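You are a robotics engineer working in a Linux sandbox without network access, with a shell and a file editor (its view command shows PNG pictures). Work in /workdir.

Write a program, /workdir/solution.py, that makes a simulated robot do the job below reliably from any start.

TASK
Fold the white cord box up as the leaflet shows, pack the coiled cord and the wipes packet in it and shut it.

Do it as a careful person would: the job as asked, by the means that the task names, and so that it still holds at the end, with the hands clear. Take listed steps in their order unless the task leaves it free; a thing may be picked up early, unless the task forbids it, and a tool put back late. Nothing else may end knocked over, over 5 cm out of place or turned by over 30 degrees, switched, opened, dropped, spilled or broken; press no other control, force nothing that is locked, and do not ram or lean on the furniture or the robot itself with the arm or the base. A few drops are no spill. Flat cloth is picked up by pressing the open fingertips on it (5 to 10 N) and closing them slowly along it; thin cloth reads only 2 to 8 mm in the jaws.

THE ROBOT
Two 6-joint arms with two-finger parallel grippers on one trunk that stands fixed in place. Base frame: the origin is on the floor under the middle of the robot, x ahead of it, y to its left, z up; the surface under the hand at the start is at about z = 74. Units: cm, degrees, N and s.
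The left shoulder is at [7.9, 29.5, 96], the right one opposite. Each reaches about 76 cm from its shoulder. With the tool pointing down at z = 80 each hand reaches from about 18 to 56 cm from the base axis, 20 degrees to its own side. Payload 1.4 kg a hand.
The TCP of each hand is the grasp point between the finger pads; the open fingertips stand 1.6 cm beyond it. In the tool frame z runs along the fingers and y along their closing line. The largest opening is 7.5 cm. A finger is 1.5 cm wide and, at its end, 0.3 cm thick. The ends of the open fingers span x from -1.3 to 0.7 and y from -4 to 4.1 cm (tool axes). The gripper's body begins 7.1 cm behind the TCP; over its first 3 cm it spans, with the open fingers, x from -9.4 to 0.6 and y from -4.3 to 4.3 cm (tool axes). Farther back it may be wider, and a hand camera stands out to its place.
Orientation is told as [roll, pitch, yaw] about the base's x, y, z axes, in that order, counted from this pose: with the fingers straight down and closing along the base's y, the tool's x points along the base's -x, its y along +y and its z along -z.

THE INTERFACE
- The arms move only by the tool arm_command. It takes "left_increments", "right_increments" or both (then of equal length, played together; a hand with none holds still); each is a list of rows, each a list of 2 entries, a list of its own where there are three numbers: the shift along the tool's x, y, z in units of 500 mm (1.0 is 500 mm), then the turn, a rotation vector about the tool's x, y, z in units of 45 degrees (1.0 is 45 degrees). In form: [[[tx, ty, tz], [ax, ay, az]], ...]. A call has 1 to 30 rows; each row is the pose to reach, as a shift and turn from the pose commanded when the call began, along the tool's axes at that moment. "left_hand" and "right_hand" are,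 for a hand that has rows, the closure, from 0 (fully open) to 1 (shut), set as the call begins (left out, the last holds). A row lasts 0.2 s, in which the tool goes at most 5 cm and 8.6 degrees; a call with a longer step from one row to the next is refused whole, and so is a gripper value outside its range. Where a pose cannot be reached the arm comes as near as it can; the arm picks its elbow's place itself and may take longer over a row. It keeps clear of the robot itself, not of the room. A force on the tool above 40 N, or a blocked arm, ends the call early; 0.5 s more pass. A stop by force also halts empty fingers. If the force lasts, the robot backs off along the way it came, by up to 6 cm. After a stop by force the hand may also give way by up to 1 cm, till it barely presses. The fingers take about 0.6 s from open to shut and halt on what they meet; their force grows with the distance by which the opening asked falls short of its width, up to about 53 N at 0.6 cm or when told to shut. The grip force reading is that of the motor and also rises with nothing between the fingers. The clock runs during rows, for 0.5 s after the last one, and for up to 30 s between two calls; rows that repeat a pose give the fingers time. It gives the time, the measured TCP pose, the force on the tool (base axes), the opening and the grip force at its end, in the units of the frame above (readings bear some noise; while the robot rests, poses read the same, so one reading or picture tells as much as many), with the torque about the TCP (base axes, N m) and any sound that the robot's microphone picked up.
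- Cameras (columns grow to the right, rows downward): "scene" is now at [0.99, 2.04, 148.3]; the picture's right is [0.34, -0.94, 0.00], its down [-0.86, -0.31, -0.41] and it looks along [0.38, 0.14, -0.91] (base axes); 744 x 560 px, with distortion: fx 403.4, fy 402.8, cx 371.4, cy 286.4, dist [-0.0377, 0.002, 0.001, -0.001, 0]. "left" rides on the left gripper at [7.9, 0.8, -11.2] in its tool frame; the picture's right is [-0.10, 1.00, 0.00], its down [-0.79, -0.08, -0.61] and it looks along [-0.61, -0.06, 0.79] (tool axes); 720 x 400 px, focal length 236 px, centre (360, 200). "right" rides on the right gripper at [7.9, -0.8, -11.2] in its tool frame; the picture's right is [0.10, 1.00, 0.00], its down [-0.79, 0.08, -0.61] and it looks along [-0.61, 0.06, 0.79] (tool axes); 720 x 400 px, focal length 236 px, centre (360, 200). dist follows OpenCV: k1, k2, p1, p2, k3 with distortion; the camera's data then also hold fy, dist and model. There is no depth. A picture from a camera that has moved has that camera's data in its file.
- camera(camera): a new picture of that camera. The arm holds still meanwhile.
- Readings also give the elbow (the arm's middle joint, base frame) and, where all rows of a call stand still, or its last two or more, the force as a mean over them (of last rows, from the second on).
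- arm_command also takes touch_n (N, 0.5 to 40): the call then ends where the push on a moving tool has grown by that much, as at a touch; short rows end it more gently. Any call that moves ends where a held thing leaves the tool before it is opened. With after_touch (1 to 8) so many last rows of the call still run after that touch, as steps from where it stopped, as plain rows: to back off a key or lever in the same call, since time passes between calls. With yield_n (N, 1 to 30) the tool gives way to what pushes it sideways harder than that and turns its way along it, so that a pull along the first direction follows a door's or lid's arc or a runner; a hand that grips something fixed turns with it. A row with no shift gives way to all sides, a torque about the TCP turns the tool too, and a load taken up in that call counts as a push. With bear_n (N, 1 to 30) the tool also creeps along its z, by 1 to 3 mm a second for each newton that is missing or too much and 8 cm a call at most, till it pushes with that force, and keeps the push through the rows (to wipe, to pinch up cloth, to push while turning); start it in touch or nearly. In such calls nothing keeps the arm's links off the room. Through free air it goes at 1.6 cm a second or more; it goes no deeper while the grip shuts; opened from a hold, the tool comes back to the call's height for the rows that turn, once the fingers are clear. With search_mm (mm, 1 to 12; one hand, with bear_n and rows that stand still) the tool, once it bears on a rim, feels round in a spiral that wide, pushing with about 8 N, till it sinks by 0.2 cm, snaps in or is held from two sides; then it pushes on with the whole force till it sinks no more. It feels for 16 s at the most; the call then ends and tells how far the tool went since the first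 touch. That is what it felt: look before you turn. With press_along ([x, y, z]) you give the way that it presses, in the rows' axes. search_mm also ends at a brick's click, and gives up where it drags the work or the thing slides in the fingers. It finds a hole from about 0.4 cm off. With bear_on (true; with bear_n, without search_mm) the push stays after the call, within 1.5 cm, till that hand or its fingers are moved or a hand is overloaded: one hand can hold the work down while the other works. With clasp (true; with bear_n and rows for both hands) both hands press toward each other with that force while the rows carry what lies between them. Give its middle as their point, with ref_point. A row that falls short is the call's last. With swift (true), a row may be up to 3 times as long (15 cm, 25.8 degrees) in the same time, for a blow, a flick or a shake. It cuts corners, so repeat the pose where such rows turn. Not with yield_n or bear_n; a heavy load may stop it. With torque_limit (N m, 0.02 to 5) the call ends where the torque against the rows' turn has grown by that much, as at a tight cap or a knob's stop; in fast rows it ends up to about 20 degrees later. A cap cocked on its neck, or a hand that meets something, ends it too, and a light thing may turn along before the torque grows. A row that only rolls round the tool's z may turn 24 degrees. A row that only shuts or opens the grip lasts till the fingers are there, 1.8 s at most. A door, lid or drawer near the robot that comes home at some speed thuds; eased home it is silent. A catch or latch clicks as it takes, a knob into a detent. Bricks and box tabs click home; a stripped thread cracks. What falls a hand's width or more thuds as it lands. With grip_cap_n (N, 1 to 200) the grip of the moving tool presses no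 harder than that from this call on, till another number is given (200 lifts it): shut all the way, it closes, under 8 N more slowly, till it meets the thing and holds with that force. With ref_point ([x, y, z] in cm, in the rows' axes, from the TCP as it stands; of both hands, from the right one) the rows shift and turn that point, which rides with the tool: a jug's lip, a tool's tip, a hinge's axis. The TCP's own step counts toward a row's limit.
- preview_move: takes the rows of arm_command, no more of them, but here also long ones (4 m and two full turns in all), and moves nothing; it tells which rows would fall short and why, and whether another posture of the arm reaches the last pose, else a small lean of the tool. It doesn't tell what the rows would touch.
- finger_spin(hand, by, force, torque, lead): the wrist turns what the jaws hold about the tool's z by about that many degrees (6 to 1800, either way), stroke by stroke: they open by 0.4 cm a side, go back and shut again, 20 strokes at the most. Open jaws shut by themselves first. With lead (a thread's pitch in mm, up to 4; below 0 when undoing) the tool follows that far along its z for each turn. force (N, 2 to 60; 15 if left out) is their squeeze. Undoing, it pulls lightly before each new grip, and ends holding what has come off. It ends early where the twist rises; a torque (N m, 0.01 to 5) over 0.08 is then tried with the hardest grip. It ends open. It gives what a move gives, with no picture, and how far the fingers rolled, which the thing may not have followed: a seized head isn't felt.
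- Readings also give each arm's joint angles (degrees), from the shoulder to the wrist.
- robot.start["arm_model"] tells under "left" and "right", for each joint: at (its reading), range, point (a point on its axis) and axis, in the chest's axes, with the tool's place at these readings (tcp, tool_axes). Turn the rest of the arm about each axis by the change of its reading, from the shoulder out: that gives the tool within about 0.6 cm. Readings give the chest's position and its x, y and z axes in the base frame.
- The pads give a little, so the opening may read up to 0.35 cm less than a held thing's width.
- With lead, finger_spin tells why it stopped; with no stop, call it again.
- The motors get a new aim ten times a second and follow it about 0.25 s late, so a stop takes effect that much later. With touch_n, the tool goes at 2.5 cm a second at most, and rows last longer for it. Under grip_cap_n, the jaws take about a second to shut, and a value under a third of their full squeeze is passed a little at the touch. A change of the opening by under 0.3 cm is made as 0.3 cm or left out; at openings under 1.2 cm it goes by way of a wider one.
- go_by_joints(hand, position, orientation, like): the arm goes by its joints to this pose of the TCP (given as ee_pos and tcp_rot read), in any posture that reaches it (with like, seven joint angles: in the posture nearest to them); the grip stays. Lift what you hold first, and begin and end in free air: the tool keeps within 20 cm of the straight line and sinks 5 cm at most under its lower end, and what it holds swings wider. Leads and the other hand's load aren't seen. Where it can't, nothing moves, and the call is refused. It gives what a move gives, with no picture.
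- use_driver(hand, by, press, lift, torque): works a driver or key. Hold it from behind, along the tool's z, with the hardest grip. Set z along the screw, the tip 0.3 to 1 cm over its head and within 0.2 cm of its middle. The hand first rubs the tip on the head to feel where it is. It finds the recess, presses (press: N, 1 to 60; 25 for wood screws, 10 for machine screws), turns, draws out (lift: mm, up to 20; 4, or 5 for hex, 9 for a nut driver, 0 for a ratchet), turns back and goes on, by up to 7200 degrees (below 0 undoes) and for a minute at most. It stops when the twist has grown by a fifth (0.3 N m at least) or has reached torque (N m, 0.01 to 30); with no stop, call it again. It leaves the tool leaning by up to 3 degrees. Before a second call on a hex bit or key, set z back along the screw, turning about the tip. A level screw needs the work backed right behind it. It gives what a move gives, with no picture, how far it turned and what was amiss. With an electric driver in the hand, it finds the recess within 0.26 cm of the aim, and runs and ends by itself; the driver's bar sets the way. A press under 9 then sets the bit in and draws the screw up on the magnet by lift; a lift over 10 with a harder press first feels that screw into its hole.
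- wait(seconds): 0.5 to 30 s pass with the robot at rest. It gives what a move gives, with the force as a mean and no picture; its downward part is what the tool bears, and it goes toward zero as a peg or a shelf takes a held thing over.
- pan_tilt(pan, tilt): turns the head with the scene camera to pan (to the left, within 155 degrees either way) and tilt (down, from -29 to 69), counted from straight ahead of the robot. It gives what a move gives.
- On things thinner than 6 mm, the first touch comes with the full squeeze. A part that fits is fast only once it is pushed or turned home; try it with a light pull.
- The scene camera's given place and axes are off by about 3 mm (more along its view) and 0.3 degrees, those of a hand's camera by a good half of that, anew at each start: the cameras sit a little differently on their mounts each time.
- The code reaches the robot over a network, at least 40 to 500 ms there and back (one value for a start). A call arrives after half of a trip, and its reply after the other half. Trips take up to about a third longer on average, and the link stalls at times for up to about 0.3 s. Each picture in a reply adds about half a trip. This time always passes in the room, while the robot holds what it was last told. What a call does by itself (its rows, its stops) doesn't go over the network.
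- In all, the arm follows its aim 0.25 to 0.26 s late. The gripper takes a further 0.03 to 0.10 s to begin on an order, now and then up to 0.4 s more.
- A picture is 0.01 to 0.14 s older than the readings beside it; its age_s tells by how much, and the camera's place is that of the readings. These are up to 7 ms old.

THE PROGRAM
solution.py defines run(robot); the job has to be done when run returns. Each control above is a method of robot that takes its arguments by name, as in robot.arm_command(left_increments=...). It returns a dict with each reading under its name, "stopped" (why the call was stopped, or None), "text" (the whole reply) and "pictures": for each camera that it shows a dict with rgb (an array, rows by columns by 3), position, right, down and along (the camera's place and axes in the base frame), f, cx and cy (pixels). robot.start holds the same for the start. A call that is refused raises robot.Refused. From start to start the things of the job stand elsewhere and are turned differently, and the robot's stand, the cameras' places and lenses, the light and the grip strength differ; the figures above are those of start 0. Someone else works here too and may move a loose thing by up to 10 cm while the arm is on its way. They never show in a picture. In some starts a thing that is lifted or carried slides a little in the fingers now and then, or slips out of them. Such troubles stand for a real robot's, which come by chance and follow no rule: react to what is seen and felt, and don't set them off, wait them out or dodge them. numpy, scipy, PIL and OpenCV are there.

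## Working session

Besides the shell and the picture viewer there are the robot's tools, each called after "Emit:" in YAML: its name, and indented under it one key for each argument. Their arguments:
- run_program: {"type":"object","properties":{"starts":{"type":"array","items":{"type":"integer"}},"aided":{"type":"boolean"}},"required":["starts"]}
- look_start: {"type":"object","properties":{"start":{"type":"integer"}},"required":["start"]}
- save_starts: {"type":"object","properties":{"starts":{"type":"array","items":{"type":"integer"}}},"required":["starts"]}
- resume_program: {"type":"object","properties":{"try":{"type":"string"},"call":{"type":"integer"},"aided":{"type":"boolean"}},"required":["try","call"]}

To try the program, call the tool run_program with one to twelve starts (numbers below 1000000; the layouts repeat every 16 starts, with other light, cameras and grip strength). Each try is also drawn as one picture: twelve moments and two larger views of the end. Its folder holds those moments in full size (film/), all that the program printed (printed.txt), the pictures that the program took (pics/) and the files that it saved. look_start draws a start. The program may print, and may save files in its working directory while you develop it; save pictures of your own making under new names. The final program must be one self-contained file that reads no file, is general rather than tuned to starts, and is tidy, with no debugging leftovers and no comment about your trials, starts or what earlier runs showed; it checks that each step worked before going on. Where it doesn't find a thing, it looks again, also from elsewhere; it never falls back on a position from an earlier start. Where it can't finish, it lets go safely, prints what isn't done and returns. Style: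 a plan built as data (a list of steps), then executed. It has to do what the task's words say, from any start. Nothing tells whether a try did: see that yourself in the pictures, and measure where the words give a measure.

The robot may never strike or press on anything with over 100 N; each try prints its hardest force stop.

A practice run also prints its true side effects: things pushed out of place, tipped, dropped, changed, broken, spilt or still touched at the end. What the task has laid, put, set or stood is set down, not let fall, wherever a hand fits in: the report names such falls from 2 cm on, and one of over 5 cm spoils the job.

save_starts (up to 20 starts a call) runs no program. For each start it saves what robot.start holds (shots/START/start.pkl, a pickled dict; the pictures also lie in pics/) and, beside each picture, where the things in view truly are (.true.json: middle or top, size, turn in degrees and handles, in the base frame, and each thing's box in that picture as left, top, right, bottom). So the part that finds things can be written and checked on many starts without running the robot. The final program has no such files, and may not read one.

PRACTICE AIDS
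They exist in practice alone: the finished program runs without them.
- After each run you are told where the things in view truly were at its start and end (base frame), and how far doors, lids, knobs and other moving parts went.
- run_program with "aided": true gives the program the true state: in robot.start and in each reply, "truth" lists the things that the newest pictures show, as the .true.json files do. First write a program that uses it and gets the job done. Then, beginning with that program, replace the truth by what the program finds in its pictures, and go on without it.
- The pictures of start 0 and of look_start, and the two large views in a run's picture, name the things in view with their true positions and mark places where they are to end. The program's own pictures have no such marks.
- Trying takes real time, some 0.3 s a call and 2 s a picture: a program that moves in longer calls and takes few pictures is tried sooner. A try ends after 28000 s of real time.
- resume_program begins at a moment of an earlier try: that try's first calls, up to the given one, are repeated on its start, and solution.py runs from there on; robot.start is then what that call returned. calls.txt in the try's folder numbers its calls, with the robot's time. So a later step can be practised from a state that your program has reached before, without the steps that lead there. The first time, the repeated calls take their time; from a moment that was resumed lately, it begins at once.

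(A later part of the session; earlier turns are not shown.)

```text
truly, at the start (base frame, cm): white cord box middle [31.4, 11.6, 74.1], turned -97.0 degrees; coiled cord middle [28.1, 35.9, 74.8], turned 48.0 degrees; white cord box inside top [31.5, 11.6, 74.3], turned -97.0 degrees; wipes packet middle [30.9, -12.9, 74.8], turned -6.0 degrees; white cord box right side middle [30.0, 0.9, 74.1], turned to -0.0 degrees (shut 90.0, open 0.0); white cord box right front ear middle [21.3, 2.0, 74.1], turned to -0.0 degrees (shut 90.0, open 0.0); white cord box right back ear middle [38.5, -0.1, 74.1], turned to 0.0 degrees (shut 90.0, open 0.0); white cord box front wall middle [22.8, 12.7, 74.1], turned to -0.0 degrees (shut 90.0, open 0.0); white cord box wall top middle [20.1, 13.0, 74.1], turned to -0.0 degrees (shut 90.0, open 0.0); white cord box left front ear middle [23.9, 23.4, 74.1], turned to -0.0 degrees (shut 90.0, open 0.0); white cord box inner wall middle [17.5, 13.3, 74.1], turned to 0.0 degrees (shut 90.0, open 0.0); white cord box back wall middle [39.9, 10.5, 74.1], turned to -0.0 degrees (shut 90.0, open 0.0); white cord box left side middle [32.7, 22.3, 74.1], turned to -0.0 degrees (shut 90.0, open 0.0); white cord box right lid wing middle [47.0, -0.1, 74.1], turned to 0.0 degrees (shut 90.0, open 0.0); white cord box left back ear middle [41.2, 21.2, 74.1], turned to 0.0 degrees (shut 90.0, open 0.0); white cord box lid middle [48.0, 9.5, 74.1], turned to -0.0 degrees (shut 90.0, open 0.0)
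truly, at the end (base frame, cm): coiled cord middle [36.6, 4.0, 75.1], turned -10.0 degrees; white cord box inside top [34.0, 3.4, 74.3], turned 0.0 degrees; blue patch cord middle [28.9, -40.4, 74.2]; orange patch cord middle [29.3, -31.0, 74.2]; blue plug middle [42.5, -38.0, 74.5], turned -90.0 degrees; orange plug middle [42.9, -33.4, 74.5], turned -90.0 degrees; blue plug middle [42.5, -42.8, 74.5], turned -90.0 degrees; orange plug middle [42.9, -28.6, 74.5], turned -90.0 degrees; teal plug middle [42.9, -47.4, 74.5], turned -90.0 degrees; light source middle [56.8, -41.0, 78.6], turned -90.0 degrees; white cord box back wall middle [34.0, 9.6, 76.5], turned to 87.3 degrees (shut 90.0, open 0.0); white cord box lid middle [34.0, 4.0, 78.8], turned to 93.6 degrees (shut 90.0, open 0.0); green plug middle [42.5, -61.6, 74.5], turned -90.0 degrees; white cord box left lid wing middle [26.0, 3.7, 77.0], turned to 88.7 degrees (shut 90.0, open 0.0); white cord box left side middle [25.6, 3.2, 76.5], turned to 89.4 degrees (shut 90.0, open 0.0); white cord box wall top middle [34.0, -2.7, 78.9], turned to 84.2 degrees (shut 90.0, open 0.0)
truly, parts that move: white cord box right side turns from 90 (shut) to 0 (open) degrees: -0 at the start, -0 to 140.3 on the way, 89.4 at the end; white cord box right front ear turns from 90 (shut) to 0 (open) degrees: -0 at the start, -12 to 155.8 on the way, 89.6 at the end; white cord box right back ear turns from 90 (shut) to 0 (open) degrees: 0 at the start, -12 to 162.6 on the way, 89.4 at the end; white cord box front wall turns from 90 (shut) to 0 (open) degrees: -0 at the start, -0 to 93 on the way, 89.4 at the end; white cord box wall top turns from 90 (shut) to 0 (open) degrees: -0 at the start, -0 to 99.8 on the way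, 84.2 at the end; white cord box left front ear turns from 90 (shut) to 0 (open) degrees: -0 at the start, -6.4 to 161.2 on the way, 89.6 at the end; white cord box inner wall turns from 90 (shut) to 0 (open) degrees: 0 at the start, 0 to 106.3 on the way, 95 at the end; white cord box back wall turns from 90 (shut) to 0 (open) degrees: -0 at the start, -12.6 to 90.6 on the way, 87.3 at the end
The box is folded, packed and shut.

start 153: the program ran to its end; ended at 1164 s after 870 calls; force stops 1, the hardest at 40 N; side effects: none; picture: runs/101_start153/film.png
truly, at the start (base frame, cm): white cord box middle [29.4, 15.6, 74.1], turned -108.0 degrees; coiled cord middle [49.0, 33.3, 74.8], turned -151.0 degrees; white cord box inside top [29.6, 15.5, 74.3], turned -108.0 degrees; wipes packet middle [22.5, -16.3, 74.8], turned -30.0 degrees; white cord box right side middle [26.0, 5.3, 74.1], turned to 0.0 degrees (shut 90.0, open 0.0); white cord box right back ear middle [34.1, 2.7, 74.1], turned to 0.0 degrees (shut 90.0, open 0.0); white cord box right front ear middle [17.6, 8.2, 74.1], turned to -0.0 degrees (shut 90.0, open 0.0); white cord box right lid wing middle [42.5, 1.0, 74.1], turned to 0.0 degrees (shut 90.0, open 0.0); white cord box back wall middle [37.6, 12.8, 74.1], turned to -0.0 degrees (shut 90.0, open 0.0); white cord box left front ear middle [24.4, 28.6, 74.1], turned to -0.0 degrees (shut 90.0, open 0.0); white cord box left side middle [32.8, 25.8, 74.1], turned to -0.0 degrees (shut 90.0, open 0.0); white cord box front wall middle [21.2, 18.3, 74.1], turned to -0.0 degrees (shut 90.0, open 0.0); white cord box wall top middle [18.7, 19.1, 74.1], turned to -0.0 degrees (shut 90.0, open 0.0); white cord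 box lid middle [45.3, 10.3, 74.1], turned to -0.0 degrees (shut 90.0, open 0.0); white cord box inner wall middle [16.2, 20.0, 74.1], turned to -0.0 degrees (shut 90.0, open 0.0); white cord box left back ear middle [40.9, 23.0, 74.1], turned to 0.0 degrees (shut 90.0, open 0.0)
truly, at the end (base frame, cm): coiled cord middle [37.0, 3.8, 75.1], turned 157.0 degrees; white cord box inside top [34.3, 4.0, 74.3], turned 0.0 degrees; wipes packet middle [29.2, 3.3, 75.1], turned 90.0 degrees; orange patch cord middle [29.3, -31.0, 74.2]; blue patch cord middle [28.9, -40.4, 74.2]; blue plug middle [42.5, -38.0, 74.5], turned -90.0 degrees; orange plug middle [42.9, -33.4, 74.5], turned -90.0 degrees; orange plug middle [42.9, -28.6, 74.5], turned -90.0 degrees; blue plug middle [42.5, -42.8, 74.5], turned -90.0 degrees; teal plug middle [42.9, -47.4, 74.5], turned -90.0 degrees; white cord box back wall middle [34.3, 10.2, 76.5], turned to 87.4 degrees (shut 90.0, open 0.0); light source middle [56.8, -41.0, 78.6], turned -90.0 degrees; white cord box lid middle [34.3, 4.5, 78.7], turned to 94.2 degrees (shut 90.0, open 0.0); white cord box left lid wing middle [26.3, 4.3, 76.9], turned to 88.9 degrees (shut 90.0, open 0.0); green plug middle [42.5, -61.6, 74.5], turned -90.0 degrees; white cord box left side middle [25.8, 3.8, 76.5], turned to 89.5 degrees (shut 90.0, open 0.0)
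truly, parts that move: white cord box right side turns from 90 (shut) to 0 (open) degrees: 0 at the start, 0 to 139.3 on the way, 89.5 at the end; white cord box right back ear turns from 90 (shut) to 0 (open) degrees: 0 at the start, -10 to 161.6 on the way, 89.4 at the end; white cord box right front ear turns from 90 (shut) to 0 (open) degrees: -0 at the start, -10 to 157.2 on the way, 89.6 at the end; white cord box right lid wing turns from 90 (shut) to 0 (open) degrees: 0 at the start, 0 to 148.5 on the way, 88.2 at the end; white cord box back wall turns from 90 (shut) to 0 (open) degrees: -0 at the start, -12.1 to 90.5 on the way, 87.4 at the end; white cord box left front ear turns from 90 (shut) to 0 (open) degrees: -0 at the start, -10.3 to 163.4 on the way, 89.6 at the end; white cord box left side turns from 90 (shut) to 0 (open) degrees: -0 at the start, -0.2 to 139.4 on the way, 89.5 at the end; white cord box front wall turns from 90 (shut) to 0 (open) degrees: -0 at the start, -0 to 93.1 on the way, 89.5 at the end
Could not roll the front wall over the ears till its tabs click: a move was cut short: stopped in row 2 (right hand): the force on the tool passed its limit at 40 N (the readings are from after the stop); the commanded pose is now the measured one.
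The box is folded, packed and shut.

start 154: the program ran to its end; ended at 1508 s after 864 calls; force stops 0; side effects: none; picture: runs/101_start154/film.png
truly, at the start (base frame, cm): white cord box middle [36.4, -3.4, 74.1], turned -107.0 degrees; coiled cord middle [42.6, 20.0, 74.8], turned -80.0 degrees; white cord box inside top [36.6, -3.4, 74.3], turned -107.0 degrees; wipes packet middle [38.6, -26.6, 74.8], turned -45.0 degrees; white cord box right side middle [33.3, -13.7, 74.1], turned to -0.0 degrees (shut 90.0, open 0.0); white cord box right back ear middle [41.6, -16.1, 74.1], turned to 0.0 degrees (shut 90.0, open 0.0); white cord box right front ear middle [24.9, -11.2, 74.1], turned to -0.0 degrees (shut 90.0, open 0.0); white cord box back wall middle [44.7, -5.8, 74.1], turned to -0.0 degrees (shut 90.0, open 0.0); white cord box right lid wing middle [50.0, -17.5, 74.1], turned to 0.0 degrees (shut 90.0, open 0.0); white cord box left front ear middle [31.0, 9.4, 74.1], turned to -0.0 degrees (shut 90.0, open 0.0); white cord box front wall middle [28.1, -0.9, 74.1], turned to -0.0 degrees (shut 90.0, open 0.0); white cord box lid middle [52.4, -8.1, 74.1], turned to -0.0 degrees (shut 90.0, open 0.0); white cord box left side middle [39.5, 6.9, 74.1], turned to -0.0 degrees (shut 90.0, open 0.0); white cord box wall top middle [25.6, -0.2, 74.1], turned to -0.0 degrees (shut 90.0, open 0.0); white cord box inner wall middle [23.0, 0.6, 74.1], turned to 0.0 degrees (shut 90.0, open 0.0); white cord box left back ear middle [47.7, 4.5, 74.1], turned to 0.0 degrees (shut 90.0, open 0.0)
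truly, at the end (base frame, cm): coiled cord middle [36.3, 2.5, 75.1], turned 162.0 degrees; white cord box inside top [33.4, 2.7, 74.3], turned 0.0 degrees; orange patch cord middle [29.3, -46.0, 74.2]; orange plug middle [42.9, -43.6, 74.5], turned -90.0 degrees; orange plug middle [42.9, -48.4, 74.5], turned -90.0 degrees; blue patch cord middle [28.9, -55.4, 74.2]; blue plug middle [42.5, -53.0, 74.5], turned -90.0 degrees; white cord box back wall middle [33.5, 8.9, 76.5], turned to 87.4 degrees (shut 90.0, open 0.0); blue plug middle [42.5, -57.8, 74.5], turned -90.0 degrees; white cord box lid middle [33.4, 3.3, 78.7], turned to 93.9 degrees (shut 90.0, open 0.0); teal plug middle [42.9, -62.4, 74.5], turned -90.0 degrees; white cord box wall top middle [33.4, -3.4, 78.9], turned to 82.9 degrees (shut 90.0, open 0.0); white cord box left lid wing middle [25.5, 3.1, 77.0], turned to 88.9 degrees (shut 90.0, open 0.0); light source middle [56.8, -56.0, 78.6], turned -90.0 degrees; white cord box left side middle [25.0, 2.6, 76.5], turned to 89.5 degrees (shut 90.0, open 0.0); white cord box front wall middle [33.4, -3.7, 76.5], turned to 89.4 degrees (shut 90.0, open 0.0)
truly, parts that move: white cord box right side turns from 90 (shut) to 0 (open) degrees: -0 at the start, -0 to 138.2 on the way, 89.5 at the end; white cord box right back ear turns from 90 (shut) to 0 (open) degrees: 0 at the start, -7.6 to 161.8 on the way, 89.3 at the end; white cord box right front ear turns from 90 (shut) to 0 (open) degrees: -0 at the start, -7.6 to 158.3 on the way, 89.6 at the end; white cord box back wall turns from 90 (shut) to 0 (open) degrees: -0 at the start, -9.5 to 90.6 on the way, 87.4 at the end; white cord box right lid wing turns from 90 (shut) to 0 (open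) degrees: 0 at the start, 0 to 148.6 on the way, 88.4 at the end; white cord box left front ear turns from 90 (shut) to 0 (open) degrees: -0 at the start, -4.9 to 163.4 on the way, 89.6 at the end; white cord box front wall turns from 90 (shut) to 0 (open) degrees: -0 at the start, -0 to 97.3 on the way, 89.4 at the end; white cord box lid turns from 90 (shut) to 0 (open) degrees: -0 at the start, -4.8 to 94 on the way, 93.9 at the end
Could not pack the cord: the hand does not hold the cord.
The box is folded, packed and shut.

start 155: the program ran to its end; ended at 1168 s after 883 calls; force stops 0; side effects: none; picture: runs/101_start155/film.png
truly, at the start (base frame, cm): white cord box middle [29.5, -6.8, 74.1], turned -79.0 degrees; coiled cord middle [46.8, 16.6, 74.8], turned 171.0 degrees; white cord box inside top [29.6, -6.8, 74.3], turned -79.0 degrees; wipes packet middle [26.5, -30.4, 74.8], turned 140.0 degrees; white cord box right side middle [31.6, -17.3, 74.1], turned to -0.0 degrees (shut 90.0, open 0.0); white cord box right front ear middle [22.9, -19.1, 74.1], turned to -0.0 degrees (shut 90.0, open 0.0); white cord box right back ear middle [40.0, -15.6, 74.1], turned to 0.0 degrees (shut 90.0, open 0.0); white cord box front wall middle [21.0, -8.5, 74.1], turned to -0.0 degrees (shut 90.0, open 0.0); white cord box back wall middle [37.9, -5.1, 74.1], turned to -0.0 degrees (shut 90.0, open 0.0); white cord box right lid wing middle [48.1, -12.9, 74.1], turned to 0.0 degrees (shut 90.0, open 0.0); white cord box wall top middle [18.4, -9.0, 74.1], turned to -0.0 degrees (shut 90.0, open 0.0); white cord box lid middle [45.9, -3.5, 74.1], turned to -0.0 degrees (shut 90.0, open 0.0); orange plug middle [42.9, -43.6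, 74.5], turned -90.0 degrees; orange patch cord middle [29.3, -46.0, 74.2]; white cord box left side middle [27.3, 3.8, 74.1], turned to 0.0 degrees (shut 90.0, open 0.0); white cord box left front ear middle [18.7, 2.0, 74.1], turned to -0.0 degrees (shut 90.0, open 0.0)
truly, at the end (base frame, cm): coiled cord middle [36.5, 4.4, 75.1], turned -11.0 degrees; white cord box inside top [33.8, 4.2, 74.3], turned 0.0 degrees; orange patch cord middle [29.3, -46.0, 74.2]; orange plug middle [42.9, -43.6, 74.5], turned -90.0 degrees; orange plug middle [42.9, -48.4, 74.5], turned -90.0 degrees; blue patch cord middle [28.9, -55.4, 74.2]; blue plug middle [42.5, -53.0, 74.5], turned -90.0 degrees; white cord box back wall middle [33.8, 10.4, 76.5], turned to 87.4 degrees (shut 90.0, open 0.0); blue plug middle [42.5, -57.8, 74.5], turned -90.0 degrees; white cord box lid middle [33.8, 4.8, 78.7], turned to 94.0 degrees (shut 90.0, open 0.0); white cord box left lid wing middle [25.8, 4.5, 77.0], turned to 89.1 degrees (shut 90.0, open 0.0); white cord box wall top middle [33.8, -1.9, 78.9], turned to 84.7 degrees (shut 90.0, open 0.0); white cord box left side middle [25.4, 4.0, 76.5], turned to 89.4 degrees (shut 90.0, open 0.0); teal plug middle [42.9, -62.4, 74.5], turned -90.0 degrees; light source middle [56.8, -56.0, 78.6], turned -90.0 degrees; white cord box right lid wing middle [41.8, 4.5, 77.0], turned to 88.4 degrees (shut 90.0, open 0.0)
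truly, parts that move: white cord box right side turns from 90 (shut) to 0 (open) degrees: -0 at the start, -0 to 138.5 on the way, 89.4 at the end; white cord box right front ear turns from 90 (shut) to 0 (open) degrees: -0 at the start, -8.2 to 159 on the way, 89.6 at the end; white cord box right back ear turns from 90 (shut) to 0 (open) degrees: 0 at the start, -8.2 to 158.9 on the way, 89.3 at the end; white cord box front wall turns from 90 (shut) to 0 (open) degrees: -0 at the start, -0 to 95.4 on the way, 89.4 at the end; white cord box back wall turns from 90 (shut) to 0 (open) degrees: -0 at the start, -9.1 to 90.5 on the way, 87.4 at the end; white cord box right lid wing turns from 90 (shut) to 0 (open) degrees: 0 at the start, -0.4 to 149.8 on the way, 88.4 at the end; white cord box wall top turns from 90 (shut) to 0 (open) degrees: -0 at the start, -0 to 97.8 on the way, 84.7 at the end; white cord box lid turns from 90 (shut) to 0 (open) degrees: -0 at the start, -4.8 to 94 on the way, 94 at the end
Could not gauge the left hand in steep poses: the hand does not hold the wipes.
The box is folded, packed and shut.

start 156: the program ran to its end; ended at 1126 s after 827 calls; force stops 0; side effects: none; picture: runs/101_start156/film.png
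truly, at the start (base frame, cm): white cord box middle [33.0, 5.1, 74.1], turned -98.0 degrees; coiled cord middle [42.6, 23.3, 74.8], turned 98.0 degrees; white cord box inside top [33.1, 5.1, 74.3], turned -98.0 degrees; wipes packet middle [34.7, -21.9, 74.8], turned 41.0 degrees; white cord box right front ear middle [22.7, -4.3, 74.1], turned to -0.0 degrees (shut 90.0, open 0.0); white cord box right side middle [31.5, -5.6, 74.1], turned to 0.0 degrees (shut 90.0, open 0.0); white cord box front wall middle [24.4, 6.3, 74.1], turned to -0.0 degrees (shut 90.0, open 0.0); white cord box right back ear middle [40.0, -6.7, 74.1], turned to 0.0 degrees (shut 90.0, open 0.0); white cord box wall top middle [21.8, 6.7, 74.1], turned to -0.0 degrees (shut 90.0, open 0.0); white cord box inner wall middle [19.2, 7.0, 74.1], turned to -0.0 degrees (shut 90.0, open 0.0); white cord box back wall middle [41.5, 3.9, 74.1], turned to -0.0 degrees (shut 90.0, open 0.0); white cord box right lid wing middle [48.5, -6.8, 74.1], turned to 0.0 degrees (shut 90.0, open 0.0); white cord box left front ear middle [25.7, 17.0, 74.1], turned to -0.0 degrees (shut 90.0, open 0.0); white cord box left side middle [34.5, 15.8, 74.1], turned to 0.0 degrees (shut 90.0, open 0.0); white cord box lid middle [49.5, 2.8, 74.1], turned to -0.0 degrees (shut 90.0, open 0.0); white cord box left back ear middle [43.0, 14.6, 74.1], turned to 0.0 degrees (shut 90.0, open 0.0)
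truly, at the end (base frame, cm): coiled cord middle [36.3, 3.9, 75.1], turned -14.0 degrees; white cord box inside top [33.7, 3.9, 74.3], turned 0.0 degrees; wipes packet middle [28.4, 3.3, 75.1], turned 90.0 degrees; orange patch cord middle [34.3, -36.0, 74.2]; blue patch cord middle [33.9, -45.4, 74.2]; orange plug middle [47.9, -33.6, 74.5], turned -90.0 degrees; orange plug middle [47.9, -38.4, 74.5], turned -90.0 degrees; blue plug middle [47.5, -43.0, 74.5], turned -90.0 degrees; blue plug middle [47.5, -47.8, 74.5], turned -90.0 degrees; white cord box back wall middle [33.7, 10.1, 76.5], turned to 87.4 degrees (shut 90.0, open 0.0); teal plug middle [47.9, -52.4, 74.5], turned -90.0 degrees; white cord box lid middle [33.7, 4.4, 78.6], turned to 94.8 degrees (shut 90.0, open 0.0); white cord box left lid wing middle [25.7, 4.2, 76.9], turned to 88.9 degrees (shut 90.0, open 0.0); white cord box left side middle [25.3, 3.7, 76.5], turned to 89.6 degrees (shut 90.0, open 0.0); white cord box wall top middle [33.7, -2.3, 78.9], turned to 82.0 degrees (shut 90.0, open 0.0); light source middle [61.8, -46.0, 78.6], turned -90.0 degrees
truly, parts that move: white cord box right front ear turns from 90 (shut) to 0 (open) degrees: -0 at the start, -9 to 157.2 on the way, 89.6 at the end; white cord box right side turns from 90 (shut) to 0 (open) degrees: 0 at the start, 0 to 138.9 on the way, 89.6 at the end; white cord box front wall turns from 90 (shut) to 0 (open) degrees: -0 at the start, -0 to 92.6 on the way, 89.4 at the end; white cord box right back ear turns from 90 (shut) to 0 (open) degrees: 0 at the start, -9 to 158.9 on the way, 89.3 at the end; white cord box wall top turns from 90 (shut) to 0 (open) degrees: -0 at the start, -0 to 97.7 on the way, 82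 at the end; white cord box inner wall turns from 90 (shut) to 0 (open) degrees: -0 at the start, -0 to 106.4 on the way, 97 at the end; white cord box back wall turns from 90 (shut) to 0 (open) degrees: -0 at the start, -11 to 90.5 on the way, 87.4 at the end; white cord box right lid wing turns from 90 (shut) to 0 (open) degrees: 0 at the start, -0.5 to 149.5 on the way, 88.6 at the end
The box is folded, packed and shut.

start 157: the program ran to its end; ended at 1187 s after 831 calls; force stops 0; side effects: none; picture: runs/101_start157/film.png
truly, at the start (base frame, cm): white cord box middle [33.7, -0.2, 74.1], turned -86.0 degrees; coiled cord middle [42.0, 29.0, 74.8], turned -109.0 degrees; white cord box inside top [33.8, -0.2, 74.3], turned -86.0 degrees; wipes packet middle [37.1, -25.8, 74.8], turned 27.0 degrees; white cord box right side middle [34.4, -10.9, 74.1], turned to -0.0 degrees (shut 90.0, open 0.0); white cord box right front ear middle [25.5, -11.5, 74.1], turned to -0.0 degrees (shut 90.0, open 0.0); white cord box left side middle [32.9, 10.6, 74.1], turned to -0.0 degrees (shut 90.0, open 0.0); white cord box front wall middle [25.0, -0.8, 74.1], turned to -0.0 degrees (shut 90.0, open 0.0); white cord box right back ear middle [42.9, -10.3, 74.1], turned to 0.0 degrees (shut 90.0, open 0.0); white cord box left front ear middle [24.1, 10.0, 74.1], turned to -0.0 degrees (shut 90.0, open 0.0); white cord box wall top middle [22.4, -0.9, 74.1], turned to -0.0 degrees (shut 90.0, open 0.0); white cord box inner wall middle [19.7, -1.1, 74.1], turned to 0.0 degrees (shut 90.0, open 0.0); white cord box back wall middle [42.3, 0.4, 74.1], turned to -0.0 degrees (shut 90.0, open 0.0); white cord box left back ear middle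 [41.5, 11.1, 74.1], turned to 0.0 degrees (shut 90.0, open 0.0); white cord box right lid wing middle [51.3, -8.7, 74.1], turned to 0.0 degrees (shut 90.0, open 0.0); white cord box lid middle [50.3, 0.9, 74.1], turned to -0.0 degrees (shut 90.0, open 0.0)
truly, at the end (base frame, cm): coiled cord middle [36.5, 3.6, 75.1], turned 160.0 degrees; white cord box inside top [33.9, 3.7, 74.3], turned 0.0 degrees; orange patch cord middle [29.3, -41.0, 74.2]; orange plug middle [42.9, -38.6, 74.5], turned -90.0 degrees; orange plug middle [42.9, -43.4, 74.5], turned -90.0 degrees; blue patch cord middle [28.9, -50.4, 74.2]; blue plug middle [42.5, -48.0, 74.5], turned -90.0 degrees; blue plug middle [42.5, -52.8, 74.5], turned -90.0 degrees; white cord box back wall middle [34.0, 9.9, 76.5], turned to 87.5 degrees (shut 90.0, open 0.0); teal plug middle [42.9, -57.4, 74.5], turned -90.0 degrees; light source middle [56.8, -51.0, 78.6], turned -90.0 degrees; white cord box lid middle [33.9, 4.2, 78.6], turned to 94.7 degrees (shut 90.0, open 0.0); white cord box left lid wing middle [26.0, 4.0, 76.9], turned to 88.6 degrees (shut 90.0, open 0.0); white cord box left side middle [25.5, 3.5, 76.5], turned to 89.6 degrees (shut 90.0, open 0.0); white cord box wall top middle [33.9, -2.4, 78.9], turned to 82.2 degrees (shut 90.0, open 0.0); white cord box right lid wing middle [42.0, 4.0, 76.9], turned to 87.7 degrees (shut 90.0, open 0.0)
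truly, parts that move: white cord box right side turns from 90 (shut) to 0 (open) degrees: -0 at the start, -0 to 138.1 on the way, 89.6 at the end; white cord box right front ear turns from 90 (shut) to 0 (open) degrees: -0 at the start, -7.4 to 159.6 on the way, 89.6 at the end; white cord box left side turns from 90 (shut) to 0 (open) degrees: -0 at the start, -0.2 to 139.1 on the way, 89.6 at the end; white cord box front wall turns from 90 (shut) to 0 (open) degrees: -0 at the start, -0 to 92.8 on the way, 89.4 at the end; white cord box right back ear turns from 90 (shut) to 0 (open) degrees: 0 at the start, -7.4 to 159 on the way, 89.3 at the end; white cord box left front ear turns from 90 (shut) to 0 (open) degrees: -0 at the start, -9.6 to 164 on the way, 89.6 at the end; white cord box wall top turns from 90 (shut) to 0 (open) degrees: -0 at the start, -0 to 97.3 on the way, 82.2 at the end; white cord box inner wall turns from 90 (shut) to 0 (open) degrees: 0 at the start, 0 to 110.5 on the way, 96.9 at the end
The box is folded, packed and shut.
```

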